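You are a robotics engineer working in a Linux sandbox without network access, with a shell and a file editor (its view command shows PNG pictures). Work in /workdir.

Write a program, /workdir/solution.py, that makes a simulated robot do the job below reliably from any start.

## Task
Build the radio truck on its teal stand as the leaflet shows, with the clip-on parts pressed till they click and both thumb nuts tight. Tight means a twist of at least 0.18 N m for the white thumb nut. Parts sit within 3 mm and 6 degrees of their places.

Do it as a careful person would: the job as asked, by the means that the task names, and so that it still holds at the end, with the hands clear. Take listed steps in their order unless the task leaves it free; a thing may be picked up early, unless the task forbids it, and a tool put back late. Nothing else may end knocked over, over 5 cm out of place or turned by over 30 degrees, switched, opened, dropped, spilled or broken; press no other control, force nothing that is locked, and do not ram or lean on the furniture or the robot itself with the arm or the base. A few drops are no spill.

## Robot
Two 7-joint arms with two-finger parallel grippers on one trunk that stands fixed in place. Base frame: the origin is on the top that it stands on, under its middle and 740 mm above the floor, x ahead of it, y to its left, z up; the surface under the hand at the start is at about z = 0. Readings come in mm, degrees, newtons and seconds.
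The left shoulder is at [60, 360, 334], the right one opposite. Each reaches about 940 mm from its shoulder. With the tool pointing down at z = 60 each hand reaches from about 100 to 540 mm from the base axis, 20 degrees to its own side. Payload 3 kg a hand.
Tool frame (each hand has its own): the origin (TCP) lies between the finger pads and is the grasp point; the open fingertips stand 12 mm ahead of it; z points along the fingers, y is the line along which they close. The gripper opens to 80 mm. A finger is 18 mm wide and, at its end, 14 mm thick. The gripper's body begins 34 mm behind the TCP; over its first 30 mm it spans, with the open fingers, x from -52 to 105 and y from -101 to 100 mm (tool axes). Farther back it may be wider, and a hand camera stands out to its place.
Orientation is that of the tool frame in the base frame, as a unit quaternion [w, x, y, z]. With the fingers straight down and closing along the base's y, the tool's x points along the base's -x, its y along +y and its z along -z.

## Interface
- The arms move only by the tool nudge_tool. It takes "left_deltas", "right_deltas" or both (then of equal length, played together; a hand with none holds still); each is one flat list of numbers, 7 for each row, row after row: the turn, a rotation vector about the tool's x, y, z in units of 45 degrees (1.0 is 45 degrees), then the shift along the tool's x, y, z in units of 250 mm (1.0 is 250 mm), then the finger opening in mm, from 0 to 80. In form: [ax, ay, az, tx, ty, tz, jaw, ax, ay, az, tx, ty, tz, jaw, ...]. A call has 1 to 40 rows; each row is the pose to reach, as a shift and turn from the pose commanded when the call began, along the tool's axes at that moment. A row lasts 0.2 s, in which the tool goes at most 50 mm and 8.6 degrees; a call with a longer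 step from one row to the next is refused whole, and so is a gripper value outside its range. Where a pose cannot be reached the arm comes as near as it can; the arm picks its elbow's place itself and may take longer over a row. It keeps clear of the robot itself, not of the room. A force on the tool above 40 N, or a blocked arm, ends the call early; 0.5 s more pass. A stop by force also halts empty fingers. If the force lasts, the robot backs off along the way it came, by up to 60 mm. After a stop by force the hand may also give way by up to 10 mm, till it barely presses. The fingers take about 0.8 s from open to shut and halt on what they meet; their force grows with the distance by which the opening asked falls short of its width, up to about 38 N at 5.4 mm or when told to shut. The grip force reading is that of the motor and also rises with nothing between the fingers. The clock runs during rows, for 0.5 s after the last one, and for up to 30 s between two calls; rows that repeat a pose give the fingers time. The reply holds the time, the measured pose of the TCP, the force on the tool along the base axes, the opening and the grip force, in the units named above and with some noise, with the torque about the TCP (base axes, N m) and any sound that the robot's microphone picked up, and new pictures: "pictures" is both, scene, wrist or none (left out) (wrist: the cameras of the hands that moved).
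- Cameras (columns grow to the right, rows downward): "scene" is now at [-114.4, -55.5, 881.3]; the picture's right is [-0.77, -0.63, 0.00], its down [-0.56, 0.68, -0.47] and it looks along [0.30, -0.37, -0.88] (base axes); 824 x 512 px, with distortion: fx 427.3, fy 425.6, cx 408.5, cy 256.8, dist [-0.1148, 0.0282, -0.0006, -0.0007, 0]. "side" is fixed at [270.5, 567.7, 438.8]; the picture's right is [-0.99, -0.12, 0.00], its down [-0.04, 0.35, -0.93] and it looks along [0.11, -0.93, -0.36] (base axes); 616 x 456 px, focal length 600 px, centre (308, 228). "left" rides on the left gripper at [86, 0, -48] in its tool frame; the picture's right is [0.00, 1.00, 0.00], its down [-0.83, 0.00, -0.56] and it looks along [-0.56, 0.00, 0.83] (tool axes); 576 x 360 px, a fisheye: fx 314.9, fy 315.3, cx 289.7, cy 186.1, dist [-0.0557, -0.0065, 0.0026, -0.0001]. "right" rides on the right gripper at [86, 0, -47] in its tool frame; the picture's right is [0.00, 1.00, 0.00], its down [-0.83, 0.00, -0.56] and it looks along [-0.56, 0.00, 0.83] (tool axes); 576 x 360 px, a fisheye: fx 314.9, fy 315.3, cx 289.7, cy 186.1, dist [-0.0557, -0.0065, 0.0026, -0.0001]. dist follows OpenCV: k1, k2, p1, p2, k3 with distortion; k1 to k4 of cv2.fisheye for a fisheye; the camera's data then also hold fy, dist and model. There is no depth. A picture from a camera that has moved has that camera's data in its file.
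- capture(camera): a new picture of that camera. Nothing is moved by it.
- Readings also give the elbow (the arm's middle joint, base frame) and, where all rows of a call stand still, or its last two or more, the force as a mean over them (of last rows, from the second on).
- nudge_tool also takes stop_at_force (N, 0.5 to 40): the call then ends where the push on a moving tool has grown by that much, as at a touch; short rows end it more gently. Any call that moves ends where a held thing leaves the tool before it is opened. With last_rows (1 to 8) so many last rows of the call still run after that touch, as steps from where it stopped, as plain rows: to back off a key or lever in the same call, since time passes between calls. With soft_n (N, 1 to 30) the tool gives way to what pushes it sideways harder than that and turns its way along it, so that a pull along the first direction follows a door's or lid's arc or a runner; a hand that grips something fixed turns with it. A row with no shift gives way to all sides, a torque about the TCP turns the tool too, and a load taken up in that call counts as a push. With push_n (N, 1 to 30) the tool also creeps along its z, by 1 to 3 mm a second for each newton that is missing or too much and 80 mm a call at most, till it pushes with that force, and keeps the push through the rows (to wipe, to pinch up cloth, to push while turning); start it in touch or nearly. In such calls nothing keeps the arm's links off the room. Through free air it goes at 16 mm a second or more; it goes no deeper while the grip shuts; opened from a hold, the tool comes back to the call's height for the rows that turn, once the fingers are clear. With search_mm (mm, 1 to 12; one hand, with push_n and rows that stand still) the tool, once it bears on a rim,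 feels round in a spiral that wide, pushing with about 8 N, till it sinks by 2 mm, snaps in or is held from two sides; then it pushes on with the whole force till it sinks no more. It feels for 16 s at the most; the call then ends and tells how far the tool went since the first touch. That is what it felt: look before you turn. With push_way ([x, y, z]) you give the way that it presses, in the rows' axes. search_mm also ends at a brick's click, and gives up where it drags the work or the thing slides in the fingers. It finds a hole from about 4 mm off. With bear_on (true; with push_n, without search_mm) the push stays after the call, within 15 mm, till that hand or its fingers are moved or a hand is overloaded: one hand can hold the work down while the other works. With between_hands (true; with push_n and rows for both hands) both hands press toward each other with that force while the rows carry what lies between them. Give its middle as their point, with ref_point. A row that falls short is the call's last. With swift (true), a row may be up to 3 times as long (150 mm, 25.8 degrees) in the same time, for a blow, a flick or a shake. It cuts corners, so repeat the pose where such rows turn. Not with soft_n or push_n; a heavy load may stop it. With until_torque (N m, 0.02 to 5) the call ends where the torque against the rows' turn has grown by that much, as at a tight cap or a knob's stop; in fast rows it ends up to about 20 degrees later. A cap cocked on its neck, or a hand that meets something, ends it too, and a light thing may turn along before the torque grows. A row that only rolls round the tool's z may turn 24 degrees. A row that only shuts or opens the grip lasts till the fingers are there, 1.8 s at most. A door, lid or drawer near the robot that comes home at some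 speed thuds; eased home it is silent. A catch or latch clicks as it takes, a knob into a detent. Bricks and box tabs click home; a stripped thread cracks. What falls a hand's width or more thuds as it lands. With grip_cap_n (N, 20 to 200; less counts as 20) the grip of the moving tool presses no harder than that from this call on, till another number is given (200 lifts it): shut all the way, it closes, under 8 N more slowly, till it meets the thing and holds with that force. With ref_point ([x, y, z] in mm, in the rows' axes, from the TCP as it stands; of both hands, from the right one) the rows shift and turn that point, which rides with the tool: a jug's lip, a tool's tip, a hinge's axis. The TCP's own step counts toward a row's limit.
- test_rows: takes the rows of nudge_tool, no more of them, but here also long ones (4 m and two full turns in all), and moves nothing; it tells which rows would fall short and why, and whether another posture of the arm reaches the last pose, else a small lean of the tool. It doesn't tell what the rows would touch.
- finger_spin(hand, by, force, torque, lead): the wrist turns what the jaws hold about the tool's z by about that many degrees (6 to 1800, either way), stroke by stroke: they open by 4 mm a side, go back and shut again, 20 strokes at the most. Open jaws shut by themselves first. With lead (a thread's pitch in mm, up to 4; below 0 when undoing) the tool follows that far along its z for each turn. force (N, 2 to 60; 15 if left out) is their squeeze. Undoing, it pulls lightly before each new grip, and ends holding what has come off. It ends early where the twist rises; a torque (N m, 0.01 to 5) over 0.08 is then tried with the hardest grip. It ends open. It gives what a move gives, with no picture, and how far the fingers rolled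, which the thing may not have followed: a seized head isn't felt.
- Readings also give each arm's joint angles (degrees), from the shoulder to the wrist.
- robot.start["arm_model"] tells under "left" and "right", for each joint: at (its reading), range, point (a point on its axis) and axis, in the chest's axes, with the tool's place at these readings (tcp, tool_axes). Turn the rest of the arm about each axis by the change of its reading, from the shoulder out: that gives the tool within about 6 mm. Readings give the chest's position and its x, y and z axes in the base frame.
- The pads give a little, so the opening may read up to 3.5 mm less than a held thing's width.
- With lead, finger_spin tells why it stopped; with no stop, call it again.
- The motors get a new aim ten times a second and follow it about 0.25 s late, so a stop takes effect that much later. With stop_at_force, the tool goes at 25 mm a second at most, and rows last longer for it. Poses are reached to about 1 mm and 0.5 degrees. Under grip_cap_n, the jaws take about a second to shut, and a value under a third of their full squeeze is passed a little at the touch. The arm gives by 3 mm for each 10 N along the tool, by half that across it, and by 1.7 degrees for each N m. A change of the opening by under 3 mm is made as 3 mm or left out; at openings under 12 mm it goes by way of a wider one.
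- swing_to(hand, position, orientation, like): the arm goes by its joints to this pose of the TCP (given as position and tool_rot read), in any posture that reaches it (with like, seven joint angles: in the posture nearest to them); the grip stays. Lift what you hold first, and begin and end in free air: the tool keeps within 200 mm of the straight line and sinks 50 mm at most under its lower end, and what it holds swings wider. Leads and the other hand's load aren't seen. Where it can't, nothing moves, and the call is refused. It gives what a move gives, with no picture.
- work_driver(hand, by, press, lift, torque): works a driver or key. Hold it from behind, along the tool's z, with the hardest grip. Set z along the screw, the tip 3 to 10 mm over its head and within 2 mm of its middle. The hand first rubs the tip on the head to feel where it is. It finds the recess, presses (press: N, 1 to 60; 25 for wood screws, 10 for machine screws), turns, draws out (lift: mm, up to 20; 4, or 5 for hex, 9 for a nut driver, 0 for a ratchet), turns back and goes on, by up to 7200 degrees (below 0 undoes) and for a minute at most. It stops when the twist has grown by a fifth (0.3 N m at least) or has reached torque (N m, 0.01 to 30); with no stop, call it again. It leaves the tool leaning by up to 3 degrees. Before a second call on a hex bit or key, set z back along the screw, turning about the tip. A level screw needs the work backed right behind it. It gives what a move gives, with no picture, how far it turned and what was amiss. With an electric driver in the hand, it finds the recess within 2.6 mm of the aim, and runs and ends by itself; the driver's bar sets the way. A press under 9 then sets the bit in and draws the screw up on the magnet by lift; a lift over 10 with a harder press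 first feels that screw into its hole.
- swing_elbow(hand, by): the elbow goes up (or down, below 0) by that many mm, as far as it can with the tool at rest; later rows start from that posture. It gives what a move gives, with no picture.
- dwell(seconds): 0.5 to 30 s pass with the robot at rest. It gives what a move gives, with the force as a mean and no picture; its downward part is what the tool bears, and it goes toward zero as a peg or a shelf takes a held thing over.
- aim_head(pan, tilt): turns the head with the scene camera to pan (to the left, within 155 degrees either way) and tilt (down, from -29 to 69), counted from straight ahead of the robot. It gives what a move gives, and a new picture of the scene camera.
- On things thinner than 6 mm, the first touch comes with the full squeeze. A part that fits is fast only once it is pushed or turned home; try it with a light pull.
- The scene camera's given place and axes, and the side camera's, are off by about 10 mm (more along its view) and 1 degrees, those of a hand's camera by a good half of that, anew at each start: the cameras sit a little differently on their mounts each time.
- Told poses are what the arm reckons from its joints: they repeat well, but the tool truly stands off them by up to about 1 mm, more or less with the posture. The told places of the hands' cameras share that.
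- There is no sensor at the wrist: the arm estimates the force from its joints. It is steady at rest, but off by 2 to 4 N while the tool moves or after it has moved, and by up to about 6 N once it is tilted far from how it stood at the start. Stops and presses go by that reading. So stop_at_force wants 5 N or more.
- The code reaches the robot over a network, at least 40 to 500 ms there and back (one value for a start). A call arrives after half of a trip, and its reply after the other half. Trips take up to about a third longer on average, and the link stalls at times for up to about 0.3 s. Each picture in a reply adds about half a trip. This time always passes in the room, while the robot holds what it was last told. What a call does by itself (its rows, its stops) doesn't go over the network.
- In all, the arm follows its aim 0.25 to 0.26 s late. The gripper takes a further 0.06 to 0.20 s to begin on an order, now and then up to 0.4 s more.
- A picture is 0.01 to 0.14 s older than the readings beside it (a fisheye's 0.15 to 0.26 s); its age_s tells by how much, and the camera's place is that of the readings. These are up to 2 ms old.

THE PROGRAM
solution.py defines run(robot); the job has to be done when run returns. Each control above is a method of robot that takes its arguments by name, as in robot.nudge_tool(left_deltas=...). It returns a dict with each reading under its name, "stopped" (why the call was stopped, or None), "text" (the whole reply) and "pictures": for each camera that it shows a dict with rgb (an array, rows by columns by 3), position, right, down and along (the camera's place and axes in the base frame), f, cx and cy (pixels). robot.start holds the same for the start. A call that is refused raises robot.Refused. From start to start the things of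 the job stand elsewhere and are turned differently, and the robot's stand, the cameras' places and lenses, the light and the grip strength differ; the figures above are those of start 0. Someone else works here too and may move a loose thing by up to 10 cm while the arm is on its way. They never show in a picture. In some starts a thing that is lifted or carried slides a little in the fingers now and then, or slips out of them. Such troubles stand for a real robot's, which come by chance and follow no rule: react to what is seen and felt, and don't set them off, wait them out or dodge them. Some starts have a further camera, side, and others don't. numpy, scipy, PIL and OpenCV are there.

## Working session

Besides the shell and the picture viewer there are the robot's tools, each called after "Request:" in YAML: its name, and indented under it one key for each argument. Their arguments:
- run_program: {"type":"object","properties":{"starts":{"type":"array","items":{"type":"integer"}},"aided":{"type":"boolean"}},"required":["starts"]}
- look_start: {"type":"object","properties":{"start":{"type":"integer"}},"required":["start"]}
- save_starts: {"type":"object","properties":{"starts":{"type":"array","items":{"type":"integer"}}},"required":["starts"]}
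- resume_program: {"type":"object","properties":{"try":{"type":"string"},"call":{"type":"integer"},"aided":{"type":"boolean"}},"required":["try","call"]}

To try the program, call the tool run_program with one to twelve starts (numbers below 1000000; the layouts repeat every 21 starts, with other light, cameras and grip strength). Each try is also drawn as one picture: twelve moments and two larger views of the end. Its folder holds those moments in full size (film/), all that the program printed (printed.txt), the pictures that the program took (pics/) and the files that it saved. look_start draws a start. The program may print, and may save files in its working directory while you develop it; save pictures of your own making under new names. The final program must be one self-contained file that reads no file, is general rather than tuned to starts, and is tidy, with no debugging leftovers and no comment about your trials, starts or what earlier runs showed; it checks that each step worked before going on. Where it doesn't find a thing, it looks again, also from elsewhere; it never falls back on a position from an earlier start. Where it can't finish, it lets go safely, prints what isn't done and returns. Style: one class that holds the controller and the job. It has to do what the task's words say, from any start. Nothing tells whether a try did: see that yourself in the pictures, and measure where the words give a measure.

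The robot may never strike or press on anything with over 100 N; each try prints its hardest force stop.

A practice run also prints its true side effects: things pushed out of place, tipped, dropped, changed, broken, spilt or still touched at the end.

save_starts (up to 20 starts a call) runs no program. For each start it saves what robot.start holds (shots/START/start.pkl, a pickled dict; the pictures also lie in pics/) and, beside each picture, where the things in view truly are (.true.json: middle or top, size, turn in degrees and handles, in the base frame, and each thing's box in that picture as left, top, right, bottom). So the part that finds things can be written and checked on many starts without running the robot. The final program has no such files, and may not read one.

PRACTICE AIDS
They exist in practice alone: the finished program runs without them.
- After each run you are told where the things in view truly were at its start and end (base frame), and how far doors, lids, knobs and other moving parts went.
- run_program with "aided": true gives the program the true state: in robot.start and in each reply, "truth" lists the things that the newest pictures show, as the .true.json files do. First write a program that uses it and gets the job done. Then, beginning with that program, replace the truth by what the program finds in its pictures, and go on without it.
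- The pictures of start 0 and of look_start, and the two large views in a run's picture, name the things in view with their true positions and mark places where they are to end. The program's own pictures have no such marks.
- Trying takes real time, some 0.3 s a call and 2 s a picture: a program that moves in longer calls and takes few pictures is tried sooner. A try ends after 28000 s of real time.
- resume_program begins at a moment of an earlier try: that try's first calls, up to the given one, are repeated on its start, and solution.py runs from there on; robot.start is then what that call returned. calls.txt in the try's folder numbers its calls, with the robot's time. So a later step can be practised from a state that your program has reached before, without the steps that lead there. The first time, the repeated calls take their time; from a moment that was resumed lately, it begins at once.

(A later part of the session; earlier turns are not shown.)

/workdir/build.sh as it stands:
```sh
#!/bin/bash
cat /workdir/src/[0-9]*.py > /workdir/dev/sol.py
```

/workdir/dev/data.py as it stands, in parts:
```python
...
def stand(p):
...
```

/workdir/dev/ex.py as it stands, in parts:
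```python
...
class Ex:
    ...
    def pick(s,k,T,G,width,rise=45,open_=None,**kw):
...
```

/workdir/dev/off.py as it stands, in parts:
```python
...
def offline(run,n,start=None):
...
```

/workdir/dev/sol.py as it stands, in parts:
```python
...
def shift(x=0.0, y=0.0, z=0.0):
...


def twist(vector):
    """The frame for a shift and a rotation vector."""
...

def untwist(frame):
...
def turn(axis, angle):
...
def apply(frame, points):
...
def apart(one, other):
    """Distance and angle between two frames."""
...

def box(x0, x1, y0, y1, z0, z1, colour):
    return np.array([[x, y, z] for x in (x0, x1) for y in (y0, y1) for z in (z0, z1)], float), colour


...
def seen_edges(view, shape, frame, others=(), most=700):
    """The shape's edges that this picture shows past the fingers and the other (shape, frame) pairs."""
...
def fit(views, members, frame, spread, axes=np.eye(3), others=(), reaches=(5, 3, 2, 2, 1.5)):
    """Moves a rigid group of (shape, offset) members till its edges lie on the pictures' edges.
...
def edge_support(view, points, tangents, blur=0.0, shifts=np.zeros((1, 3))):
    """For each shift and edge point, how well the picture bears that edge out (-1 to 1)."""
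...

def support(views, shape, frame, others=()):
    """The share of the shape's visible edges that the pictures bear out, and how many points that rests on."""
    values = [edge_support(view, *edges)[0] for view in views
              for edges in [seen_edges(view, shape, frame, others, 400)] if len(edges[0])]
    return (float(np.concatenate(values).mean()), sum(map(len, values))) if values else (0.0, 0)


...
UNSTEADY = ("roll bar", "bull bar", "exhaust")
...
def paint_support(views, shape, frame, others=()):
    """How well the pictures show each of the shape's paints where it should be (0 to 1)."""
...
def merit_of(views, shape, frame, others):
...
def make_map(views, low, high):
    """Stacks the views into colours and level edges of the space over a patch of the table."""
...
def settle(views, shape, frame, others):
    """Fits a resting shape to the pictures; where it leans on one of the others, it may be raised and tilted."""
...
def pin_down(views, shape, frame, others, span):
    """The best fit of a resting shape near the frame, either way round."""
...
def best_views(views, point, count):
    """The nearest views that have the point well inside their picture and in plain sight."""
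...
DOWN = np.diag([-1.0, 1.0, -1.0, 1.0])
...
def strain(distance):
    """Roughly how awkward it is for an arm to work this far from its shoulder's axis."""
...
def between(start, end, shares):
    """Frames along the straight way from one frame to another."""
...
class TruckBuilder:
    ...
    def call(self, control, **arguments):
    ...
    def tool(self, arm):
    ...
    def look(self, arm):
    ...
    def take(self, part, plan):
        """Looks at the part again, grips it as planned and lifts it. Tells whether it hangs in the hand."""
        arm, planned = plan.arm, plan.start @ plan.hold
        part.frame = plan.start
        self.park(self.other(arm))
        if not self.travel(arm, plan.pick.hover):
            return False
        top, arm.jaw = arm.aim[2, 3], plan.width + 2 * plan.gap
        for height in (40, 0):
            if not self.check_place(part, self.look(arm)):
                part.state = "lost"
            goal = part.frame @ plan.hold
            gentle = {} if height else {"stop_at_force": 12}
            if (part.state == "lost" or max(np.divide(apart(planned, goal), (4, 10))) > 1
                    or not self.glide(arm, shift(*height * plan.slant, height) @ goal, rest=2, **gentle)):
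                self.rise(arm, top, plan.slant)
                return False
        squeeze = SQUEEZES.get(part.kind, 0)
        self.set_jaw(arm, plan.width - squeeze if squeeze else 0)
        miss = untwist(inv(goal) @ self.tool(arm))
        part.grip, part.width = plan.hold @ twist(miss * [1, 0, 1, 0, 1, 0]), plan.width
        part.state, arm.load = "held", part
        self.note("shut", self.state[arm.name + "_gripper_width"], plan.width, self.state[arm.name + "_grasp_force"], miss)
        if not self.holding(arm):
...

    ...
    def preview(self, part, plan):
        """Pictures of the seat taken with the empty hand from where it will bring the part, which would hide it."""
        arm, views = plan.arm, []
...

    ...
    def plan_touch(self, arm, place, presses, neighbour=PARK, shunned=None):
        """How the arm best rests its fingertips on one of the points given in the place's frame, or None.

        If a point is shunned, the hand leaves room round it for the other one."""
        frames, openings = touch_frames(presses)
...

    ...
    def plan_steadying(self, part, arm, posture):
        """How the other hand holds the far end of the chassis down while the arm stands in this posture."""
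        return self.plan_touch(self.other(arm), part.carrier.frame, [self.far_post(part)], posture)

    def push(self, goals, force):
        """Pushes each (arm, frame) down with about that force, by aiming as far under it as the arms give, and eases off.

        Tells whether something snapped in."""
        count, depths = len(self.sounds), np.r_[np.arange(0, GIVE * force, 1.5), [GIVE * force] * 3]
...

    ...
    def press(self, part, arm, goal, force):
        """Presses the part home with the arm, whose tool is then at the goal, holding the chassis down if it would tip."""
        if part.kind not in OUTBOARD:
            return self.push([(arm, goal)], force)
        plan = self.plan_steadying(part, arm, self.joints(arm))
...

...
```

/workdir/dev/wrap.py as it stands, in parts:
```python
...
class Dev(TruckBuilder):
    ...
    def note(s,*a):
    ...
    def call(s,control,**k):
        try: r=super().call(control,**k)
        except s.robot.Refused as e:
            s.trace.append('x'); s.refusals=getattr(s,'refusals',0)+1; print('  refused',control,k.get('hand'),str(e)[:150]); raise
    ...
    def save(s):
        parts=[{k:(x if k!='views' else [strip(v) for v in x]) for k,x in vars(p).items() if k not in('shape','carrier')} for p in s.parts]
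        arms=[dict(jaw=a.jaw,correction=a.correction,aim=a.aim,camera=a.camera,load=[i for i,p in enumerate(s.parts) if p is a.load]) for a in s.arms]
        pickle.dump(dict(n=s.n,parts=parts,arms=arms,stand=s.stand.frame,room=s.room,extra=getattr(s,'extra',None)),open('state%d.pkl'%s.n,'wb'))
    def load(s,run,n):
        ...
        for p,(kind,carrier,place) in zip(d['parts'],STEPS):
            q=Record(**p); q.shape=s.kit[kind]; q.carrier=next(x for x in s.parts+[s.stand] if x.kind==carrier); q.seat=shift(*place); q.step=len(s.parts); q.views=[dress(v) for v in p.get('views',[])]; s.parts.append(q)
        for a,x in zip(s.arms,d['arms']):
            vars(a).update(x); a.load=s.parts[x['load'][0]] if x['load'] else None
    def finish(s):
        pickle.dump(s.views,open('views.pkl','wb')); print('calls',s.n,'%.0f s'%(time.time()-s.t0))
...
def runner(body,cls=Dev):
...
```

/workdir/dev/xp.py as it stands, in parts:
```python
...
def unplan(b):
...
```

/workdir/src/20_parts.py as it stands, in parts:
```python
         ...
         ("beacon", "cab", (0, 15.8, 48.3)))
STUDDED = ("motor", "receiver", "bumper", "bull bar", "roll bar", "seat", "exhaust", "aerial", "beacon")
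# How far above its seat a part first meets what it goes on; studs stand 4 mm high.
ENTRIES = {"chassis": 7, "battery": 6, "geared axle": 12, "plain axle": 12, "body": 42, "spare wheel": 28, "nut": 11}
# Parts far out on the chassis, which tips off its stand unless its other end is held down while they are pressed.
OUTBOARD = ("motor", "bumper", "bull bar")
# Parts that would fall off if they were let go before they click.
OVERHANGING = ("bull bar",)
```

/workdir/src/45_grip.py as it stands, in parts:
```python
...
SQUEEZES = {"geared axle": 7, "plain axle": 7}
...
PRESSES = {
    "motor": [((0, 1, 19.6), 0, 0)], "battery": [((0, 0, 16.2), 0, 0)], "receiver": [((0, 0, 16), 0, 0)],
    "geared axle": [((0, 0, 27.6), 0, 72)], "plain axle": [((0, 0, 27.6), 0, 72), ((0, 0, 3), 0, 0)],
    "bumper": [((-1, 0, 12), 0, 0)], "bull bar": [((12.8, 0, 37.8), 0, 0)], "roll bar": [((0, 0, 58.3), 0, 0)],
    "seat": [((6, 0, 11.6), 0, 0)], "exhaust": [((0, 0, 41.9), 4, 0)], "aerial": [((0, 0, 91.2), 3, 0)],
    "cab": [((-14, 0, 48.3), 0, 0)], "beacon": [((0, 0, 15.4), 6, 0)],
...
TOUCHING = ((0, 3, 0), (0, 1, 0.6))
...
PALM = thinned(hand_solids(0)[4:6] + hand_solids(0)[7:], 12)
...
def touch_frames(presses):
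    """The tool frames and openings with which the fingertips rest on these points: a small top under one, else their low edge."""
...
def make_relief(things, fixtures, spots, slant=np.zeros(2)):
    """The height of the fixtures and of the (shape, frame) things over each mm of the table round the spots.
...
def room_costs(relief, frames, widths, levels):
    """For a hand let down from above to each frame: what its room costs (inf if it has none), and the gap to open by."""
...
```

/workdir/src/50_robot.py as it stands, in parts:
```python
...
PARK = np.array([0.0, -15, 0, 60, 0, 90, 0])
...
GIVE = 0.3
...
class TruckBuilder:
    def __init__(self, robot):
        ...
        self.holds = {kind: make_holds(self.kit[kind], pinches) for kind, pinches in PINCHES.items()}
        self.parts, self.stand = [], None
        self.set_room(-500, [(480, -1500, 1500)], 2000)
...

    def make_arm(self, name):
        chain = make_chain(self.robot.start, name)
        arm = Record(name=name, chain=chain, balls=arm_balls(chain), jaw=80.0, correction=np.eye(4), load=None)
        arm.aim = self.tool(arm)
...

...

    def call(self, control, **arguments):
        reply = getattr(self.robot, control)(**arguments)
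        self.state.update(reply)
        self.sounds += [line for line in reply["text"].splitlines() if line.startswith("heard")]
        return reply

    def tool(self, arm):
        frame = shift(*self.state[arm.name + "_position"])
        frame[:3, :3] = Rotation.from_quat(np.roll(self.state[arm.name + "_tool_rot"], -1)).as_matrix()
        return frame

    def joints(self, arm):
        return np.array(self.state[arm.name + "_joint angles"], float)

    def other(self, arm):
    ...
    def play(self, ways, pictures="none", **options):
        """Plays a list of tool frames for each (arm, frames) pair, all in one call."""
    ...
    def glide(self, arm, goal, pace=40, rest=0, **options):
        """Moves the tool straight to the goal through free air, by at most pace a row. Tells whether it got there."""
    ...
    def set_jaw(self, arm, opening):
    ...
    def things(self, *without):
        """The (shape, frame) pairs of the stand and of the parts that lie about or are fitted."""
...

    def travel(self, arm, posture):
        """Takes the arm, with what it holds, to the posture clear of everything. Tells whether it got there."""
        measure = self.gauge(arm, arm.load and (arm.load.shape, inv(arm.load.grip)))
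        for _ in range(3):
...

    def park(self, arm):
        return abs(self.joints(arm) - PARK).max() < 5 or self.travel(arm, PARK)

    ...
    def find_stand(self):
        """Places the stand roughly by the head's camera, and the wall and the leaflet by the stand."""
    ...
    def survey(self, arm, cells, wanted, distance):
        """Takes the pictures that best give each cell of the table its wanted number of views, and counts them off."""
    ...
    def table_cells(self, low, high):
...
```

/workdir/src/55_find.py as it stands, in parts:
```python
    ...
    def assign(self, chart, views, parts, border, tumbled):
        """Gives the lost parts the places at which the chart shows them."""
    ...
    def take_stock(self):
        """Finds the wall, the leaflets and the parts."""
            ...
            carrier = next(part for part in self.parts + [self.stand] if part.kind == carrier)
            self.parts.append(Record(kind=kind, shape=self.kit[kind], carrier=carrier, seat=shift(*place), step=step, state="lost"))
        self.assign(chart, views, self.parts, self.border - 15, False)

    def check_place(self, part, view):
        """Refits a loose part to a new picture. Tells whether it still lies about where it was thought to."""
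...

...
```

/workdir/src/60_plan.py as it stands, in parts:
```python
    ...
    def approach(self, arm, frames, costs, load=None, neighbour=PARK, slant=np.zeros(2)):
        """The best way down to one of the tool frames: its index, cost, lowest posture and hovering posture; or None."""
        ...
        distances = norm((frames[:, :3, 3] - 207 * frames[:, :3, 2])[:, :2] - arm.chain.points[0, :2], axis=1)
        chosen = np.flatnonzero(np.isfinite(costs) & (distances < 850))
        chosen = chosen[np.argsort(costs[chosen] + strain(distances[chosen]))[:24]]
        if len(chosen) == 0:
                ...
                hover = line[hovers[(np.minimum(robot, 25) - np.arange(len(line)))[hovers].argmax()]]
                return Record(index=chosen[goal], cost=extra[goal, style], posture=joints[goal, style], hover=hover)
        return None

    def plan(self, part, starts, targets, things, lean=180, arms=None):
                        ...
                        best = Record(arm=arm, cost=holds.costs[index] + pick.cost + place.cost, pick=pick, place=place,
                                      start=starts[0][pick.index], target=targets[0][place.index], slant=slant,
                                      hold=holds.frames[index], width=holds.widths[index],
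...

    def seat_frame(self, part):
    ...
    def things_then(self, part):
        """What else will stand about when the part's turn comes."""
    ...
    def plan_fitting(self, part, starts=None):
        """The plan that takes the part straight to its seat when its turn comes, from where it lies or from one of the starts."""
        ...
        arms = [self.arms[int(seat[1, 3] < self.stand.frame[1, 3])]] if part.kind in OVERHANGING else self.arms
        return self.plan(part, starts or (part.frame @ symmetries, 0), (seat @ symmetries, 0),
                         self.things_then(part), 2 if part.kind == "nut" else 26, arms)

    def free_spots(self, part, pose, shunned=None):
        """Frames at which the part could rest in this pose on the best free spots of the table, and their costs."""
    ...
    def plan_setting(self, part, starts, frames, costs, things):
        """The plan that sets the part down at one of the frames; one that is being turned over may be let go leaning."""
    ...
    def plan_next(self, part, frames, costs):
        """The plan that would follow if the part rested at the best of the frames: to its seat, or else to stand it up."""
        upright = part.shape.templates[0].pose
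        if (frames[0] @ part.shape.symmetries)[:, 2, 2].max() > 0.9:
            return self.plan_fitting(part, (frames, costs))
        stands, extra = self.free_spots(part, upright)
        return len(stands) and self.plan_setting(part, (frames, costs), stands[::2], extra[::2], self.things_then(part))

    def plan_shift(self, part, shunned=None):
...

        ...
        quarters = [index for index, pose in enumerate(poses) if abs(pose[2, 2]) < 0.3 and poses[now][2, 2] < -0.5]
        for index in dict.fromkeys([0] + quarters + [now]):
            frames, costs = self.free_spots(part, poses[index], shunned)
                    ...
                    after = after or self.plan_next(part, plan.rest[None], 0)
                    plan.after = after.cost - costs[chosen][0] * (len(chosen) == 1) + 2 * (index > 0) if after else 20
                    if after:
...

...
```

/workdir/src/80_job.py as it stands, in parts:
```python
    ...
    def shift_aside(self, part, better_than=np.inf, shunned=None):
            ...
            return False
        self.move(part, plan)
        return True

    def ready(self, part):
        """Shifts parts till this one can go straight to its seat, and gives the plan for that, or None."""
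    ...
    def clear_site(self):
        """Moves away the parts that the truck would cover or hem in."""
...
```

```bash
cd /workdir
cat > solution.py <<'E'
import sys; sys.path.insert(0,'/workdir/dev')
from xp import *
def body(b):
    b.load('045',701); pl=unplan(b); a=pl.arm
    for tq in (0.3,0.4,0.55,0.8):
        r=b.call('finger_spin',hand=a.name,by=90,force=20,torque=tq,lead=1.0); a.aim=b.tool(a); a.jaw=b.state[a.name+'_gripper_width']
        b.look(a); print(tq,r['fingers rolled'],r['strokes'],[(t['centre'],t['yaw']) for t in b.truth if 'nut' in t['name'] and t['centre'][2]>60])
run=runner(body)
E
```

```text
(no output)
```

Request:
resume_program:
  try: "045_start1"
  call: 701
  aided: true

```text
start 1: the program ran to its end; ended at 1615 s after 8 calls; force stops 0; side effects: none; picture: runs/046_start1/film.png
truly, at the start (base frame, mm): truck chassis middle [195.0, -251.0, 33.0], turned 110.0 degrees; truck battery middle [469.0, 296.0, 9.0], turned -65.0 degrees; plain axle middle [124.0, 156.0, 27.0], turned -150.0 degrees; geared axle middle [359.0, 279.0, 27.0], turned -130.0 degrees; truck body middle [342.0, -358.0, 18.0], turned 83.0 degrees; spare wheel middle [403.0, 153.0, 9.0], turned -148.0 degrees; truck motor middle [425.0, 62.0, 10.0], turned 23.0 degrees; radio receiver middle [214.0, 17.0, 8.0], turned 114.0 degrees; truck bumper middle [328.0, -166.0, 7.0], turned -1.0 degrees; bull bar middle [434.0, -66.0, 13.0], turned -112.0 degrees; white thumb nut middle [402.0, -2.0, 7.0], turned 54.0 degrees; white thumb nut middle [182.0, -33.0, 7.0], turned -31.0 degrees; truck seat middle [243.0, -70.0, 17.0], turned -95.0 degrees; roll bar middle [219.0, 302.0, 6.0], turned 157.0 degrees; truck aerial middle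 [469.0, 158.0, 46.0], turned -107.0 degrees; exhaust stack middle [295.0, 126.0, 7.0], turned 124.0 degrees
truly, at the end (base frame, mm): truck chassis middle [325.0, 0.0, 67.0], turned -91.0 degrees; truck battery middle [479.0, 276.0, 9.0], turned -63.0 degrees; plain axle middle [324.0, -72.0, 53.0], turned -91.0 degrees; geared axle middle [327.0, 72.0, 53.0], turned -91.0 degrees; truck body middle [325.0, 1.0, 74.0], turned -91.0 degrees; spare wheel middle [327.0, 89.0, 79.0], turned 135.0 degrees; truck bumper middle [327.0, 114.0, 49.0], turned -91.0 degrees; bull bar middle [323.0, -115.0, 62.0], turned -91.0 degrees; white thumb nut middle [326.0, 90.0, 95.0], turned -107.0 degrees; white thumb nut middle [182.0, -33.0, 7.0], turned -31.0 degrees; truck seat middle [432.0, -173.0, 17.0], turned 150.0 degrees; roll bar middle [219.0, 302.0, 6.0], turned 157.0 degrees; truck aerial middle [469.0, 158.0, 46.0], turned -107.0 degrees; truck cab middle [458.0, -311.0, 27.0], turned -89.0 degrees; roof beacon middle [310.0, 202.0, 9.0], turned -86.0 degrees; roof beacon middle [485.0, -205.0, 9.0], turned -123.0 degrees
702   stopped the twist at the wrist rose to the torque asked for
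0.3 11.0 2 [([325.0, 90.0, 95.0], -106.0)]
0.4 90.0 2 [([326.0, 90.0, 95.0], -107.0)]
0.55 90.0 2 [([326.0, 90.0, 95.0], -107.0)]
0.8 90.0 2 [([326.0, 90.0, 95.0], -107.0)]
calls 709 36 s
```

```bash
cd /workdir
cp -r src /tmp/src_ctx5
python - <<'E'
def sub(path, *pairs):
    s=open(path).read()
    for a,b in pairs:
        assert s.count(a)==1,(path,a,s.count(a)); s=s.replace(a,b)
    open(path,'w').write(s)
open('/workdir/dev/ed.py','w').write('''def sub(path, *pairs):
    path=path if path.startswith('/') else __import__('glob').glob('/workdir/src/%s*'%path)[0]
    s=open(path).read()
    for a,b in pairs:
        assert s.count(a)==1,(path,a,s.count(a)); s=s.replace(a,b)
    open(path,'w').write(s)
''')
sub('/workdir/src/50_robot.py',
('self.parts, self.stand = [], None','self.parts, self.stand, self.failures = [], None, []'),
('jaw=80.0, correction=np.eye(4), load=None)','jaw=80.0, correction=np.eye(4), load=None,\n                     top=0, slant=np.zeros(2))'),
('''    def call(self, control, **arguments):
''','''    def call(self, control, **arguments):
        """Works a control. Raises InterruptedError if a held part has left the fingers."""
'''),
('''if line.startswith("heard")]
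        return reply
''','''if line.startswith("heard")]
        for arm in self.arms:
            if arm.load and min(self.state[arm.name + "_gripper_width"], self.state[arm.name + "_grasp_force"]) < 1.2:
                part, arm.load, arm.aim = arm.load, None, self.tool(arm)
                part.frame, part.state = arm.aim @ inv(part.grip), "lost"
                raise InterruptedError(f"The {part.kind} slipped out of the fingers.")
        return reply

    def clicks(self):
        return sum("snap" in sound or "click" in sound for sound in self.sounds)
'''),
('''    def travel(self, arm, posture):
        """Takes the arm, with what it holds, to the posture clear of everything. Tells whether it got there."""
''','''    def retreat(self, arm):
        """Lifts the hand back to the height from which it came down."""
        for most, pace in ((13, 6), (400, 40)):
            climb = min(most, arm.top - arm.aim[2, 3])
            if climb > 2:
                self.glide(arm, shift(*climb * arm.slant, climb) @ arm.aim, pace)

    def travel(self, arm, posture):
        """Takes the arm, with what it holds, to the posture clear of everything. Tells whether it got there."""
        self.retreat(arm)
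        arm.top, arm.slant = 0, np.zeros(2)
'''),
('''    def park(self, arm):
''','''    def hover(self, arm, way):
        """Brings the arm, with the other one out of its way, to where a planned way down begins."""
        self.park(self.other(arm))
        return self.hover_beside(arm, way)

    def hover_beside(self, arm, way):
        if not self.travel(arm, way.hover):
            return self.shun(arm, way)
        arm.top, arm.slant = arm.aim[2, 3], way.slant
        return True

    def shun(self, arm, way):
        """Notes that a way down has failed, so that later plans prefer another."""
        self.failures.append((arm, way.goal))
        return False

    def park(self, arm):
'''))
sub('/workdir/src/60_plan.py',
('''        chosen = np.flatnonzero(np.isfinite(costs) & (distances < 850))
''','''        for failed, frame in self.failures:
            alike = (norm(frames[:, :3, 3] - frame[:3, 3], axis=1) < 25) & ((frames * frame)[:, :3, :3].sum((1, 2)) > 2.8)
            costs = costs + 1.2 * alike * (failed is arm)
        chosen = np.flatnonzero(np.isfinite(costs) & (distances < 850))
'''),
('''return Record(index=chosen[goal], cost=extra[goal, style], posture=joints[goal, style], hover=hover)''',
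'''return Record(index=chosen[goal], goal=frames[chosen[goal]], cost=extra[goal, style], slant=slant,
                              posture=joints[goal, style], hover=hover)'''),
('target=targets[0][place.index], slant=slant,','target=targets[0][place.index],'),
('''        return self.plan(part, starts or (part.frame @ symmetries, 0), (seat @ symmetries, 0),
                         self.things_then(part), 2 if part.kind == "nut" else 26, arms)''',
'''        lean = 2 if part.kind == "nut" else 66 if part.kind in STUDDED else 26
        return self.plan(part, starts or (part.frame @ symmetries, 0), (seat @ symmetries, 0), self.things_then(part), lean, arms)'''),
('''        upright = part.shape.templates[0].pose
        if (frames[0] @ part.shape.symmetries)[:, 2, 2].max() > 0.9:
            return self.plan_fitting(part, (frames, costs))
        stands, extra = self.free_spots(part, upright)
        return len(stands) and self.plan_setting(part, (frames, costs), stands[::2], extra[::2], self.things_then(part))
''','''        plan = self.plan_fitting(part, (frames, costs))
        if plan or (frames[0] @ part.shape.symmetries)[:, 2, 2].max() > 0.9:
            return plan
        stands, extra = self.free_spots(part, part.shape.templates[0].pose)
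        return len(stands) and self.plan_setting(part, (frames, costs), stands[::2], extra[::2] + 2, self.things_then(part))
'''),
('''costs[chosen][0] * (len(chosen) == 1) + 2 * (index > 0) if after''','''costs[chosen][0] * (len(chosen) == 1) if after'''),
('''for index in dict.fromkeys([0] + quarters + [now]):''','''for index in dict.fromkeys([now] * (part.kind in UNSTEADY and bool(self.plan_level(part))) + [0] + quarters + [now]):'''),
)
s=open('/workdir/src/60_plan.py').read()
s=s.replace('''[now] * (part.kind in UNSTEADY and bool(self.plan_level(part))) + [0] + quarters + [now]''','''[now] * (part.kind in UNSTEADY and poses[now][2, 2] > -0.5) + [0] + quarters + [now]''')
open('/workdir/src/60_plan.py','w').write(s)
sub('/workdir/src/55_find.py',
('seat=shift(*place), step=step, state="lost"))','seat=shift(*place), step=step,\n                                     state="lost", home=False, frame=None))'))
sub('/workdir/src/20_parts.py',
('"geared axle": 12, "plain axle": 12, "body": 42, "spare wheel": 28, "nut": 11}','"geared axle": 12, "plain axle": 12, "body": 42, "spare wheel": 28, "nut": 11}\n# Parts that hide their seat from the hand\'s camera.\nHIDING = ("chassis", "body", "spare wheel", "nut", "cab")'))
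sub('/workdir/src/45_grip.py',
('''    "motor": [((0, 1, 19.6), 0, 0)], "battery": [((0, 0, 16.2), 0, 0)], "receiver": [((0, 0, 16), 0, 0)],
    "geared axle": [((0, 0, 27.6), 0, 72)], "plain axle": [((0, 0, 27.6), 0, 72), ((0, 0, 3), 0, 0)],
''','''    "motor": [((0, 1, 19.6), 0, 0)], "receiver": [((0, 0, 16), 0, 0)],
'''))
E
cat > src/70_handle.py <<'E'

    # ------------------------------------------------------------ taking and leaving parts

    def take(self, part, plan):
        """Looks at the part again, grips it as planned and lifts it. Tells whether it hangs in the hand."""
        arm, opening = plan.arm, plan.width + 2 * plan.gap
        part.frame = plan.start
        if not self.hover(arm, plan.pick):
            return False
        arm.jaw = opening
        for height, options in ((40, {}), (0, {"stop_at_force": 12})):
            if not self.check_place(part, self.look(arm)):
                part.state = "lost"
                return False
            goal = part.frame @ plan.hold
            if max(np.divide(apart(plan.pick.goal, goal), (4, 10))) > 1:
                return False
            if not self.glide(arm, shift(*height * arm.slant, height) @ goal, rest=2, **options):
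                return self.shun(arm, plan.pick)
        squeeze = SQUEEZES.get(part.kind, 0)
        width = self.set_jaw(arm, plan.width - squeeze if squeeze else 0)
        miss = untwist(inv(goal) @ self.tool(arm))
        self.note("shut", width, plan.width, self.state[arm.name + "_grasp_force"], miss)
        if abs(width - plan.width + max(squeeze, 1)) > 3 or self.state[arm.name + "_grasp_force"] < 1.5:
            self.set_jaw(arm, opening)
            part.views = []
            return self.shun(arm, plan.pick)
        part.grip, part.width = plan.hold @ twist(miss * [1, 0, 1, 0, 1, 0]), plan.width
        part.state, part.home, arm.load = "held", False, part
        self.retreat(arm)
        return True

    def let_go(self, arm, slack, state, frame):
        part, arm.load = arm.load, None
        part.frame, part.state, part.views = frame, state, []
        self.set_jaw(arm, part.width + 2 * slack)
        self.retreat(arm)

    def set_down(self, arm, goal, slack, frame):
        """Lowers the held part till it bears on the table, at the goal at the latest, and leaves it there."""
        self.glide(arm, shift(*25 * arm.slant, 25) @ goal, stop_at_force=20)
        self.glide(arm, shift(z=-0.5) @ goal, rest=2, stop_at_force=9)
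        self.let_go(arm, slack, "loose", frame)

    def put_back(self, plan):
        """Returns the held part to where it was taken from."""
        if self.hover(plan.arm, plan.pick):
            self.set_down(plan.arm, plan.pick.goal, plan.gap, plan.start)

    def carry(self, plan):
        """Brings the held part over its planned place. If that fails, or the part has slid far, puts it back."""
        if self.hover(plan.arm, plan.place) and self.check_grip(plan.arm, self.look(plan.arm)):
            distance, angle = apart(plan.arm.load.grip, plan.hold)
            if distance < 5 and angle < 9:
                return True
        self.put_back(plan)
        return False

    def move(self, part, plan):
        if self.take(part, plan) and self.carry(plan):
            self.set_down(plan.arm, plan.target @ part.grip, plan.slack, plan.rest)
E
cat > src/75_seat.py <<'E'

    # ------------------------------------------------------------ pressing

    def plan_touch(self, arm, place, presses, neighbour=PARK, shunned=None):
        """How the arm best rests its fingertips on one of the points given in the place's frame, or None.

        If a point is shunned, the hand leaves room round it for the other one."""
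        frames, openings = touch_frames(presses)
        frames = place @ frames
        relief = make_relief(self.things(), self.fixtures, frames[:, :2, 3])
        costs = room_costs(relief, shift(z=3) @ frames, openings, TOUCHING)[0]
        if shunned is not None:
            points = PALM @ frames[:, :3, :3].transpose(0, 2, 1) + frames[:, None, :3, 3]
            wrists = frames[:, :3, 3] - 207 * frames[:, :3, 2]
            costs += (np.maximum(0, 90 - norm(points[..., :2] - shunned[:2], axis=2).min(1))
                      + np.maximum(0, 175 - norm(wrists[:, :2] - shunned[:2], axis=1)) / 3) / 30
        plan = self.approach(arm, frames, costs, neighbour=neighbour)
        if plan:
            plan.arm, plan.frame, plan.opening = arm, inv(place) @ plan.goal, openings[plan.index]
        return plan

    def far_post(self, part):
        return (-90 * np.sign(part.seat[0, 3]), 0, 64.5), 3, 0

    def plan_steadying(self, part, arm, posture):
        """How the other hand holds the far end of the chassis down while the arm stands in this posture."""
        return self.plan_touch(self.other(arm), part.carrier.frame, [self.far_post(part)], posture)

    def reach_down(self, plan, goal):
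        """Brings the hovering hand's fingertips just over the spot that they are to press."""
        self.set_jaw(plan.arm, plan.opening)
        return (self.glide(plan.arm, shift(z=12) @ goal) and self.glide(plan.arm, shift(z=2) @ goal, rest=2, stop_at_force=12)
                or self.shun(plan.arm, plan))

    def push(self, goals, force, radius):
        """Pushes each (arm, frame) down with about that force, by aiming as far under it as the arms give, and eases off.

        With a radius, the first hand circles before, to find the studs."""
        ramp = [shift(z=-depth) for depth in np.r_[np.arange(0, GIVE * force, 1.5), [GIVE * force] * 3]]
        circles = [shift(z=0.8) @ step for step in spiral(radius)]
        ways = [(arm, [step @ goal for step in ([np.eye(4)] * len(circles) if index else circles) + ramp])
                for index, (arm, goal) in enumerate(goals)]
        self.play(ways, stop_at_force=min(force + 6, 39))
        self.note("pushed", *[x for arm, goal in goals for x in (self.tool(arm)[:3, 3] - goal[:3, 3], self.force(arm))])
        self.play([(arm, list(between(arm.aim, shift(z=0.5) @ goal, (0.3, 0.6, 1, 1)))) for arm, goal in goals])

    def press(self, part, arm, goal, force, radius=0):
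        """Presses the part home with the arm, whose tool is then at the goal, holding the chassis down if it would tip.

        Tells whether it could be pressed at all."""
        goals, helper = [(arm, goal)], self.other(arm)
        if part.kind in OUTBOARD:
            plan = self.plan_steadying(part, arm, self.joints(arm))
            if not (plan and self.hover_beside(helper, plan) and self.reach_down(plan, plan.goal)):
                self.park(helper)
                return False
            goals.append((helper, plan.goal))
        self.push(goals, force, radius)
        self.park(helper)
        return True

    def plan_thumbing(self, part):
        plans = []
        for arm in self.arms:
            post = apply(part.carrier.frame, self.far_post(part)[0]) if part.kind in OUTBOARD else None
            plan = self.plan_touch(arm, part.frame, PRESSES[part.kind], shunned=post)
            if plan and post is not None:
                helper = self.plan_steadying(part, arm, plan.posture)
                plan.cost += helper.cost if helper else np.inf
            plans += [plan] if plan and np.isfinite(plan.cost) else []
        return min(plans, key=lambda plan: plan.cost, default=None)

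    def thumb(self, part):
        """Presses a part that rests on its seat home with the fingertips; if it does not click, it is to be taken off again."""
        plan, clicks = self.plan_thumbing(part), self.clicks()
        if plan and self.hover(plan.arm, plan):
            self.note("thumb", part.kind, plan.arm.name, plan.cost, untwist(plan.frame @ inv(DOWN)), plan.opening)
            goal = self.locate(part, [self.look(plan.arm)]) @ plan.frame
            for force, radius in ((26, 0), (32, 2)) if self.reach_down(plan, goal) else ():
                if self.clicks() == clicks:
                    self.press(part, plan.arm, goal, force, radius)
            self.retreat(plan.arm)
        part.home = self.clicks() > clicks
        if not part.home:
            part.state = "loose"

    # ------------------------------------------------------------ seating parts

    def preview(self, part, plan):
        """Pictures of the seat taken with the empty hand from where it will bring the part, which would hide it."""
        arm, views = plan.arm, []
        if part.kind in HIDING and self.hover(arm, plan.place):
            arm.jaw = plan.width + 2 * plan.slack
            for height in (60, 30, 15):
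                self.glide(arm, shift(z=height + ENTRIES.get(part.kind, 4)) @ plan.place.goal)
                views.append(self.look(arm))
        return views

    def align(self, arm, heights, views):
        """Brings the held part down over its seat in stages, looking at both. Gives the seat as it was seen, or None."""
        part = arm.load
        for height in heights:
            view = self.look(arm)
            if not self.check_grip(arm, view):
                return None
            view.blockers.append((part.shape, view.tool @ inv(part.grip)))
            views.append(view)
            seat = self.locate(part, views)
            if not self.glide(arm, shift(z=height) @ seat @ part.grip, rest=2, **{"stop_at_force": 10} if height < 20 else {}):
                return None
        return seat

    def lower(self, arm, seat, height):
        """Lets the held part down to this height over its seat, circling where it catches. Tells whether it got there."""
        part = arm.load
        for stage in dict.fromkeys((max(height, ENTRIES.get(part.kind, 4) - 6), height)):
            goal = shift(z=stage) @ seat @ part.grip
            for radius in (1.5, 2.8, 0):
                self.glide(arm, goal, pace=3, rest=2, stop_at_force=6)
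                caught = self.tool(arm)[2, 3] - goal[2, 3]
                self.note("lower", stage, caught, self.force(arm))
                if caught < 1.5:
                    break
                if not radius:
                    return False
                self.play([(arm, [shift(z=caught - 1.3) @ step @ goal for step in spiral(radius)])], stop_at_force=15)
            if stage > 3 and self.tipped(part, seat, self.look(arm)):
                return False
        return True

    def tighten(self, arm, part, seat):
        """Spins the nut, which is between the fingers on its thread, down till it is tight."""
        arm.load, part.frame, part.state, turns = None, seat, "fitted", 0
        for torque in (0.25, 0.25, 0.25, 0.25, 0.2):
            reply = self.call("finger_spin", hand=arm.name, by=720, force=20, torque=torque, lead=PITCH)
            arm.aim, arm.jaw = self.tool(arm), self.state[arm.name + "_gripper_width"]
            turns += reply["fingers rolled"] / 360
            self.note("spin", turns, untwist(inv(seat) @ arm.aim)[:3])
            if reply["stopped"]:
                part.home = "twist" in reply["stopped"]
                break
            centre = apply(seat, part.grip[:3, 3]) + [0, 0, max(0, THREAD - turns * PITCH)]
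            self.glide(arm, shift(*centre - arm.aim[:3, 3]) @ arm.aim, rest=2)
        self.set_jaw(arm, part.width + 14)
        self.retreat(arm)

    def deliver(self, part, plan, views):
        """Seats the part that hangs over its place, presses or screws it home if it can, and lets go."""
        arm, entry, clicks = plan.arm, ENTRIES.get(part.kind, 4), self.clicks()
        part.grip = part.shape.symmetries[plan.place.index] @ part.grip
        for radius in (0, 1.5, 2.5):
            seat = self.align(arm, (entry + 25, entry + 7, entry + 2)[bool(radius):], views)
            if seat is None:
                break
            if part.kind in CLIPPED:
                self.glide(arm, shift(z=2) @ seat @ part.grip, pace=2, rest=2, stop_at_force=8)
                pressed = self.press(part, arm, shift(z=1.2) @ seat @ part.grip, 24 + 2 * radius, radius)
                part.home = self.clicks() > clicks
                seated = part.home or not (pressed or part.kind in OVERHANGING)
            else:
                part.home = False
                seated = self.lower(arm, seat, THREAD if part.kind == "nut" else 2 if part.kind in SQUEEZES else 0)
            if seated:
                if part.kind == "nut":
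                    self.tighten(arm, part, seat)
                else:
                    self.let_go(arm, plan.slack, "fitted", seat)
                return self.inspect(part, arm, views)
            self.glide(arm, shift(z=entry + 12) @ seat @ part.grip, pace=6)
        self.shun(arm, plan.place)
        return self.put_back(plan)
E
cat > /tmp/e.py <<'E'
import sys; sys.path.insert(0,'/workdir/dev')
from ed import sub
sub('20_',('STUDDED = ("motor", "receiver", "bumper", "bull bar", "roll bar", "seat", "exhaust", "aerial", "beacon")','CLIPPED = ("motor", "receiver", "bumper", "bull bar", "roll bar", "seat", "exhaust", "aerial", "cab", "beacon")\n# The pitch of the posts\' thread, and how far above its seat a nut begins on it.\nPITCH, THREAD = 1.0, 6.0'))
sub('10_',('def box(x0','''def spiral(radius):
    """Level shifts that wind outward to the radius and end in the middle; none for no radius."""
    shares = np.r_[np.arange(1, 25) / 24, 0] if radius else []
    return [shift(*radius * share ** 0.7 * np.array([np.cos(19 * share), np.sin(19 * share)])) for share in shares]


def box(x0'''))
s=open('/workdir/src/55_find.py').read(); s=s[:s.index('    def check_place')]
s+='''    def seek(self, part):
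        """Looks for a lost part round where it was last seen, then all over the table. Tells whether it was found."""
        x, y = self.stand.frame[:2, 3]
        whole = np.array([-30, self.wall - 60]), np.array([x + 340, self.border + 220])
        areas = [(*whole, 340), (*whole, 260)]
        if part.frame is not None:
            middle = apply(part.frame, part.shape.middle)[:2]
            areas.insert(0, (middle - 125 - part.shape.radius, middle + 125 + part.shape.radius, 250))
        for low, high, distance in areas:
            cells, views = self.table_cells(low, high), []
            wanted = np.full(len(cells), 3.5)
            for arm in sorted(self.arms, key=lambda arm: strain(norm((low + high) / 2 - arm.chain.points[0, :2]))):
                if np.maximum(wanted, 0).sum() > 0.3 * len(cells):
                    views += self.survey(arm, cells, wanted, distance)
            self.review(views)
            lost = [each for each in self.parts if each.state == "lost"]
            self.assign(make_map(views, low, high), views, lost, self.border + 220, True)
            self.note("seek", part.kind, len(views), [(each.kind, each.state) for each in lost])
            if part.state != "lost":
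                return True
        return False

    def review(self, views):
        """Counts those loose parts as lost that the pictures should show and do not."""
        for part in self.parts:
            near = part.state == "loose" and best_views(views, apply(part.frame, part.shape.middle), 4)
            if near and support(near, part.shape, part.frame, self.things(part))[1] > 60:
                if merit_of(near, part.shape, settle(near, part.shape, part.frame, self.things(part)), self.things(part)) < 0.4:
                    part.state = "lost"

    def check_place(self, part, view):
        """Refits a loose part to a new picture. Tells whether it still lies about where it was thought to."""
        others = self.things(part)
        if support([view], part.shape, part.frame, others)[1] < 15:
            return True
        frame = pin_down([view], part.shape, part.frame, others, 6)
        merit = merit_of([view], part.shape, frame, others)
        views = part.views + [view]
        if merit_of(part.views, part.shape, frame, others) > merit_of(part.views, part.shape, part.frame, others) - 0.25:
            frame = pin_down(views, part.shape, frame, others, 1.5)
        else:
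            views = [view]
        self.note("place", part.kind, merit, untwist(inv(part.frame) @ frame), len(views))
        if merit < 0.4:
            return False
        part.frame, part.views = frame, views
        return True

    def check_grip(self, arm, view):
        """Refits the held part to a new picture, in case it has slid. Tells whether the picture bears the result out."""
        part, axes = arm.load, view.tool[:3, :3]
        offset = np.diag([1, 1 - SQUEEZES.get(part.kind, 0) / part.width, 1, 1]) @ inv(part.grip)
        slides = np.array([[x, 0, z] for x in range(-9, 10) for z in range(-5, 14)]) @ axes.T
        best = -np.inf, view.tool
        for angle in range(-24, 25, 3):
            frame = view.tool @ turn("y", angle)
            points, tangents = seen_edges(view, part.shape, frame @ offset, most=200)
            scores = edge_support(view, points, tangents, 2.0, slides).sum(1) / (len(points) + 20) if len(points) else np.zeros(1)
            if scores.max() > best[0]:
                best = scores.max(), shift(*slides[scores.argmax()]) @ frame
        frames = [fit([view], [(part.shape, offset)], frame, (1.5, 0.5, 1, 0.7, 3, 0.7), axes, self.things(), (4, 3, 2, 2, 1.5))
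                  for frame in (view.tool, best[1])]
        merits = [support([view], part.shape, frame @ offset, self.things(), 0.4)[0] for frame in frames]
        chosen = int(merits[1] > merits[0] + 0.1)
        self.note("grip", untwist(inv(view.tool) @ frames[chosen]), merits, "SLID" * chosen)
        part.grip = part.grip @ inv(frames[chosen]) @ view.tool
        return merits[chosen] > 0.15

    def locate(self, part, views):
        """The part's seat as the pictures show it, by its carrier and all that is clipped to that."""
        carrier = part.carrier
        group = [carrier] + [each for each in self.parts if each.home and each.carrier is carrier and each.kind in CLIPPED]
        members = [(each.shape, each.seat if each is not carrier else np.eye(4)) for each in group]
        frame = fit(views, members, carrier.frame, (1.5, 1.5, 0.7, 0.3, 0.3, 0.7), others=self.things(*group))
        self.note("carrier", untwist(inv(carrier.frame) @ frame), support(views, carrier.shape, frame, self.things(carrier)))
        return frame @ part.seat

    def tipped(self, part, seat, view):
        """Whether the picture shows the truck tipped over the stand's edge toward the held part's seat."""
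        side, correction = np.sign(part.seat[0, 3]) or 1, seat @ inv(self.seat_frame(part))
        view.blockers.append((part.shape, view.tool @ inv(part.grip)))
        scores = []
        for angle in np.arange(0, 8, 0.5) * side:
            edge = self.stand.frame @ shift(42 * side, 0, 33)
            truck = [(each.shape, correction @ edge @ turn("y", angle) @ inv(edge) @ each.frame)
                     for each in self.parts if each.state == "fitted"]
            scores.append(sum(np.prod(support([view], *member, truck[:index] + truck[index + 1:], 0.4))
                              for index, member in enumerate(truck)))
        self.note("tipped", np.round(scores[::2]).astype(int).tolist())
        return max(scores[4:]) > 1.2 * max(scores[:3]) + 10

    def inspect(self, part, arm, views):
        """Looks at a part that has been let go on its seat, and notes whether it sits there, lies askew or is gone."""
        seat, part.frame = part.frame, self.seat_frame(part)
        others, seen = self.things(part), [self.look(arm)]
        view = seen[0]
        frame = fit(seen, [(part.shape, np.eye(4))], seat, (2, 2, 2, 2, 2, 3), others=others)
        self.note("inspect", part.kind, part.home, untwist(inv(seat) @ frame), support(seen, part.shape, frame, others, 0.4),
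                  paint_support(seen, part.shape, frame, others))
        part.home = part.home or part.kind not in CLIPPED + ("nut",)
'''
open('/workdir/src/55_find.py','w').write(s)
sub('30_',('''def support(views, shape, frame, others=()):
    """The share of the shape's visible edges that the pictures bear out, and how many points that rests on."""
    values = [edge_support(view, *edges)[0] for view in views
''','''def support(views, shape, frame, others=(), slack=0):
    """The share of the shape's visible edges that the pictures bear out within the slack, and how many points that rests on."""
    shifts = slack * np.vstack([np.zeros(3), np.eye(3), -np.eye(3)])[:7 if slack else 1]
    values = [edge_support(view, *edges, shifts=shifts).max(0) for view in views
'''))
sub('60_',('STUDDED','CLIPPED'))
E
python /tmp/e.py
cat >> src/80_job.py <<'E'

    def choose_twin(self, part):
        """Of two like parts that are still to be fitted, makes the handier one the part."""
        twin = next((each for each in self.parts[part.step + 1:] if each.kind == part.kind), None)
        if twin and twin.state == part.state == "loose":
            costs = []
            for _ in range(2):
                costs.append(sum(plan.cost if plan else 6 for plan in map(self.plan_fitting, (part, twin))))
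                if len(costs) == 1 or costs[1] > costs[0]:
                    part.frame, part.views, twin.frame, twin.views = twin.frame, twin.views, part.frame, part.views

    def attempt(self, action, *arguments):
        """Carries an action out; if a part slips out of the fingers on the way, says so and draws the hands back."""
        try:
            action(*arguments)
        except InterruptedError as slip:
            print(slip)
            for arm in self.arms:
                self.retreat(arm)

    def advance(self, part):
        """Does what is next for a part that is not yet home."""
        if part.state == "fitted":
            return self.thumb(part)
        self.choose_twin(part)
        plan = self.ready(part)
        if plan:
            self.note("==", part.kind, plan.arm.name, plan.cost, untwist(plan.hold @ inv(DOWN)).round().astype(int).tolist(),
                      plan.gap, plan.slack, [int(np.degrees(np.arccos(-way.goal[2, 2]))) for way in (plan.pick, plan.place)])
            views = self.preview(part, plan)
            if self.take(part, plan) and self.carry(plan):
                self.deliver(part, plan, views)

    def fit_part(self, part):
        """Tells whether the part could be brought home."""
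        for _ in range(8):
            if not part.home:
                self.attempt(self.advance, part)
        return part.home

    def build(self):
        if not self.find_stand():
            print("The teal stand is not in sight, so nothing is built.")
            return
        self.take_stock()
        for part in self.parts:
            if part.state == "lost":
                self.seek(part)
        self.clear_site()
        self.assemble()

    def assemble(self):
        done = all(self.fit_part(part) for part in self.parts)
        for arm in self.arms:
            self.park(arm)
        print("The truck is built." if done else "Not fitted: " + ", ".join(part.kind for part in self.parts if not part.home))


def run(robot):
    TruckBuilder(robot).build()
E
python - <<'E'
import sys; sys.path.insert(0,'/workdir/dev')
from ed import sub
sub('80_',('        self.move(part, plan)\n','        self.note("shift", part.kind, plan.arm.name, plan.cost, plan.after, plan.rest[:2, 3])\n        self.attempt(self.move, part, plan)\n'))
sub('/workdir/dev/wrap.py',
("arms=[dict(jaw=a.jaw,","arms=[dict(top=a.top,slant=a.slant,jaw=a.jaw,"),
("q=Record(**p); q.shape","q=Record(**{'home':p['state']=='fitted','frame':None,**p}); q.shape"),
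("""        except s.robot.Refused as e:""","""        except InterruptedError:
            s.n+=1; print(s.n,'  SLIP',s.state['stopped'],[l for l in s.state['text'].splitlines() if l.startswith('heard')]); raise
        except s.robot.Refused as e:"""),
("    def finish(s):","""    def fit_part(s,p):
        if p.home: return True
        s.save(); s.note('--',p.kind,'%.0fs'%(time.time()-s.t0)); return super().fit_part(p)
    def finish(s):"""))
E
./build.sh; cat > solution.py <<'E'
import sys; sys.path.insert(0,'/workdir/dev')
from wrap import *
def body(b):
    b.load('045',707); b.quiet=('place','carrier'); b.parts[2].home=True
    for a in b.arms: a.aim=b.tool(a)
    b.assemble()
run=runner(body)
E
cd dev && python -c "import wrap"
```

```text
(no output)
```

Request:
resume_program:
  try: "045_start1"
  call: 707

```text
start 1: the program ran to its end; ended at 1794 s after 41 calls; force stops 0; side effects: none; picture: runs/047_start1/film.png
truly, at the start (base frame, mm): truck chassis middle [195.0, -251.0, 33.0], turned 110.0 degrees; truck battery middle [469.0, 296.0, 9.0], turned -65.0 degrees; plain axle middle [124.0, 156.0, 27.0], turned -150.0 degrees; geared axle middle [359.0, 279.0, 27.0], turned -130.0 degrees; truck body middle [342.0, -358.0, 18.0], turned 83.0 degrees; spare wheel middle [403.0, 153.0, 9.0], turned -148.0 degrees; truck motor middle [425.0, 62.0, 10.0], turned 23.0 degrees; radio receiver middle [214.0, 17.0, 8.0], turned 114.0 degrees; truck bumper middle [328.0, -166.0, 7.0], turned -1.0 degrees; bull bar middle [434.0, -66.0, 13.0], turned -112.0 degrees; white thumb nut middle [402.0, -2.0, 7.0], turned 54.0 degrees; white thumb nut middle [182.0, -33.0, 7.0], turned -31.0 degrees; truck seat middle [243.0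, -70.0, 17.0], turned -95.0 degrees; roll bar middle [219.0, 302.0, 6.0], turned 157.0 degrees; truck aerial middle [469.0, 158.0, 46.0], turned -107.0 degrees; exhaust stack middle [295.0, 126.0, 7.0], turned 124.0 degrees
truly, at the end (base frame, mm): truck chassis middle [325.0, 1.0, 67.0], turned -91.0 degrees; truck battery middle [479.0, 276.0, 9.0], turned -63.0 degrees; plain axle middle [324.0, -71.0, 53.0], turned -91.0 degrees; geared axle middle [326.0, 73.0, 53.0], turned -91.0 degrees; truck body middle [325.0, 2.0, 74.0], turned -91.0 degrees; spare wheel middle [326.0, 90.0, 79.0], turned 135.0 degrees; truck bumper middle [327.0, 115.0, 49.0], turned -91.0 degrees; bull bar middle [323.0, -114.0, 62.0], turned -91.0 degrees; white thumb nut middle [326.0, 91.0, 95.0], turned -107.0 degrees; white thumb nut middle [324.0, -89.0, 95.0], turned -18.0 degrees; truck seat middle [432.0, -173.0, 17.0], turned 150.0 degrees; roll bar middle [219.0, 302.0, 6.0], turned 157.0 degrees; truck aerial middle [469.0, 158.0, 46.0], turned -107.0 degrees; exhaust stack middle [401.0, -427.0, 7.0], turned 0.0 degrees; truck cab middle [458.0, -311.0, 27.0], turned -89.0 degrees; roof beacon middle [310.0, 202.0, 9.0], turned -86.0 degrees
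707 -- nut 3s
707 == nut left 1.09 [-4 0 15 0 0 180] 8.00 4.00 [0 0]
725 shut 25.20 25.80 31.10 [-0.5 -0.1 -0.0 0.0 0.0 0.0]
729 grip [-0.4 0.1 0.1 -0.0 1.9 0.0] [0.76 0.76] 
730 grip [-0.2 0.1 0.1 0.0 0.1 0.0] [0.79 0.79] 
732 grip [-0.1 0.1 0.3 -0.0 0.1 0.0] [0.82 0.84] 
734 grip [-0.5 0.0 -0.1 -0.0 -0.2 0.0] [0.82 0.79] 
736   stopped row 4 (left hand): touch
736 lower 6.00 4.02 [-0.4 0.5 -0.7]
738 lower 6.00 0.12 [-0.2 -1.9 -0.7]
739 tipped [191 178 154 149 151 155 153 129]
740 spin 2.00 [-0.1 -0.8 20.9]
742 spin 4.00 [-0.2 -1.2 19.4]
744   stopped the twist at the wrist rose to the torque asked for
744 spin 5.87 [-1.0 -1.6 18.9]
748 inspect nut True [-0.3 -1.4 0.3 0.4 0.4 -0.0] [0.75 132] 0.64
748 -- roll bar 113s
t)
    ~~~~~~~~~~~~^^^^^^^^^^^^^^^^^^^^
  File "/workdir/dev/sol.py", line 2076, in attempt
    action(*arguments)
    ~~~~~~^^^^^^^^^^^^
  File "/workdir/dev/sol.py", line 2087, in advance
    plan = self.ready(part)
  File "/workdir/dev/sol.py", line 2046, in ready
    if (plan and plan.cost < 2.6) or not self.shift_aside(part, plan.cost - 0.8 if plan else np.inf):
                                         ~~~~~~~~~~~~~~~~^^^^^^^^^^^^^^^^^^^^^^^^^^^^^^^^^^^^^^^^^^^
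  File "/workdir/dev/sol.py", line 2030, in shift_aside
    plan = self.plan_shift(part, shunned)
  File "/workdir/dev/sol.py", line 1755, in plan_shift
    for index in dict.fromkeys([now] * (part.kind in UNSTEADY and poses[now][2, 2] > -0.5) + [0] + quarters + [now]):
                               ~~~~~~^~~~~~~~~~~~~~~~~~~~~~~~~~~~~~~~~~~~~~~~~~~~~~~~~~~~~
TypeError: can't multiply sequence by non-int of type 'numpy.bool'

calls 748 113 s
```

```bash
cd /workdir; sed -i 's/\[now\] \* (part.kind in UNSTEADY and poses\[now\]\[2, 2\] > -0.5)/[now] * int(part.kind in UNSTEADY and poses[now][2, 2] > -0.5)/' src/60_plan.py; ./build.sh; cat > dev/t_r.py <<'E'
from off import *
import sys
b=offline(sys.argv[1],int(sys.argv[2]))
def move(p,pl): p.frame=pl.rest
b.move=move
for p in b.parts:
    if p.home or p.kind=='battery': continue
    t=time.time(); b.choose_twin(p); pl=b.ready(p)
    print(p.kind,pl and (pl.arm.name,round(pl.cost,1),untwist(pl.hold@inv(DOWN)).round(),pl.gap,pl.slack,[int(np.degrees(np.arccos(-w.goal[2,2]))) for w in (pl.pick,pl.place)]),'%.0fs'%(time.time()-t))
    p.frame,p.state=b.seat_frame(p),'fitted'
E
cd dev; python t_r.py 047 748
```

```text
748 shift roll bar right 3.07 3.96 [179.97 203.29]
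roll bar ('right', np.float64(4.0), array([-10.,   0.,  33.,   0., -48.,   0.]), np.float64(8.0), np.float64(4.0), [48, 48]) 8s
seat ('left', np.float64(0.2), array([ 0.,  0., 15.,  0.,  0.,  0.]), np.float64(8.0), np.float64(4.0), [0, 0]) 0s
exhaust ('right', np.float64(3.2), array([-10.,   0.,  19.,   0., -56.,   0.]), np.float64(8.0), np.float64(4.0), [33, 56]) 4s
aerial ('right', np.float64(0.2), array([ 0.,  0., 90.,  0.,  0.,  0.]), np.float64(8.0), np.float64(4.0), [0, 0]) 0s
cab ('left', np.float64(0.2), array([-9.,  0., 32.,  0., -8.,  0.]), np.float64(8.0), np.float64(4.0), [8, 8]) 0s
beacon ('right', np.float64(0.1), array([ 0.,  0., 15.,  0.,  0.,  0.]), np.float64(8.0), np.float64(4.0), [0, 0]) 1s
beacon ('left', np.float64(0.2), array([ 0.,  0., 15.,  0.,  0.,  0.]), np.float64(8.0), np.float64(4.0), [0, 0]) 0s
```

```bash
cd /workdir; sed -i "s/b.load('045',707)/b.load('047',748)/" solution.py
```

```text
(no output)
```

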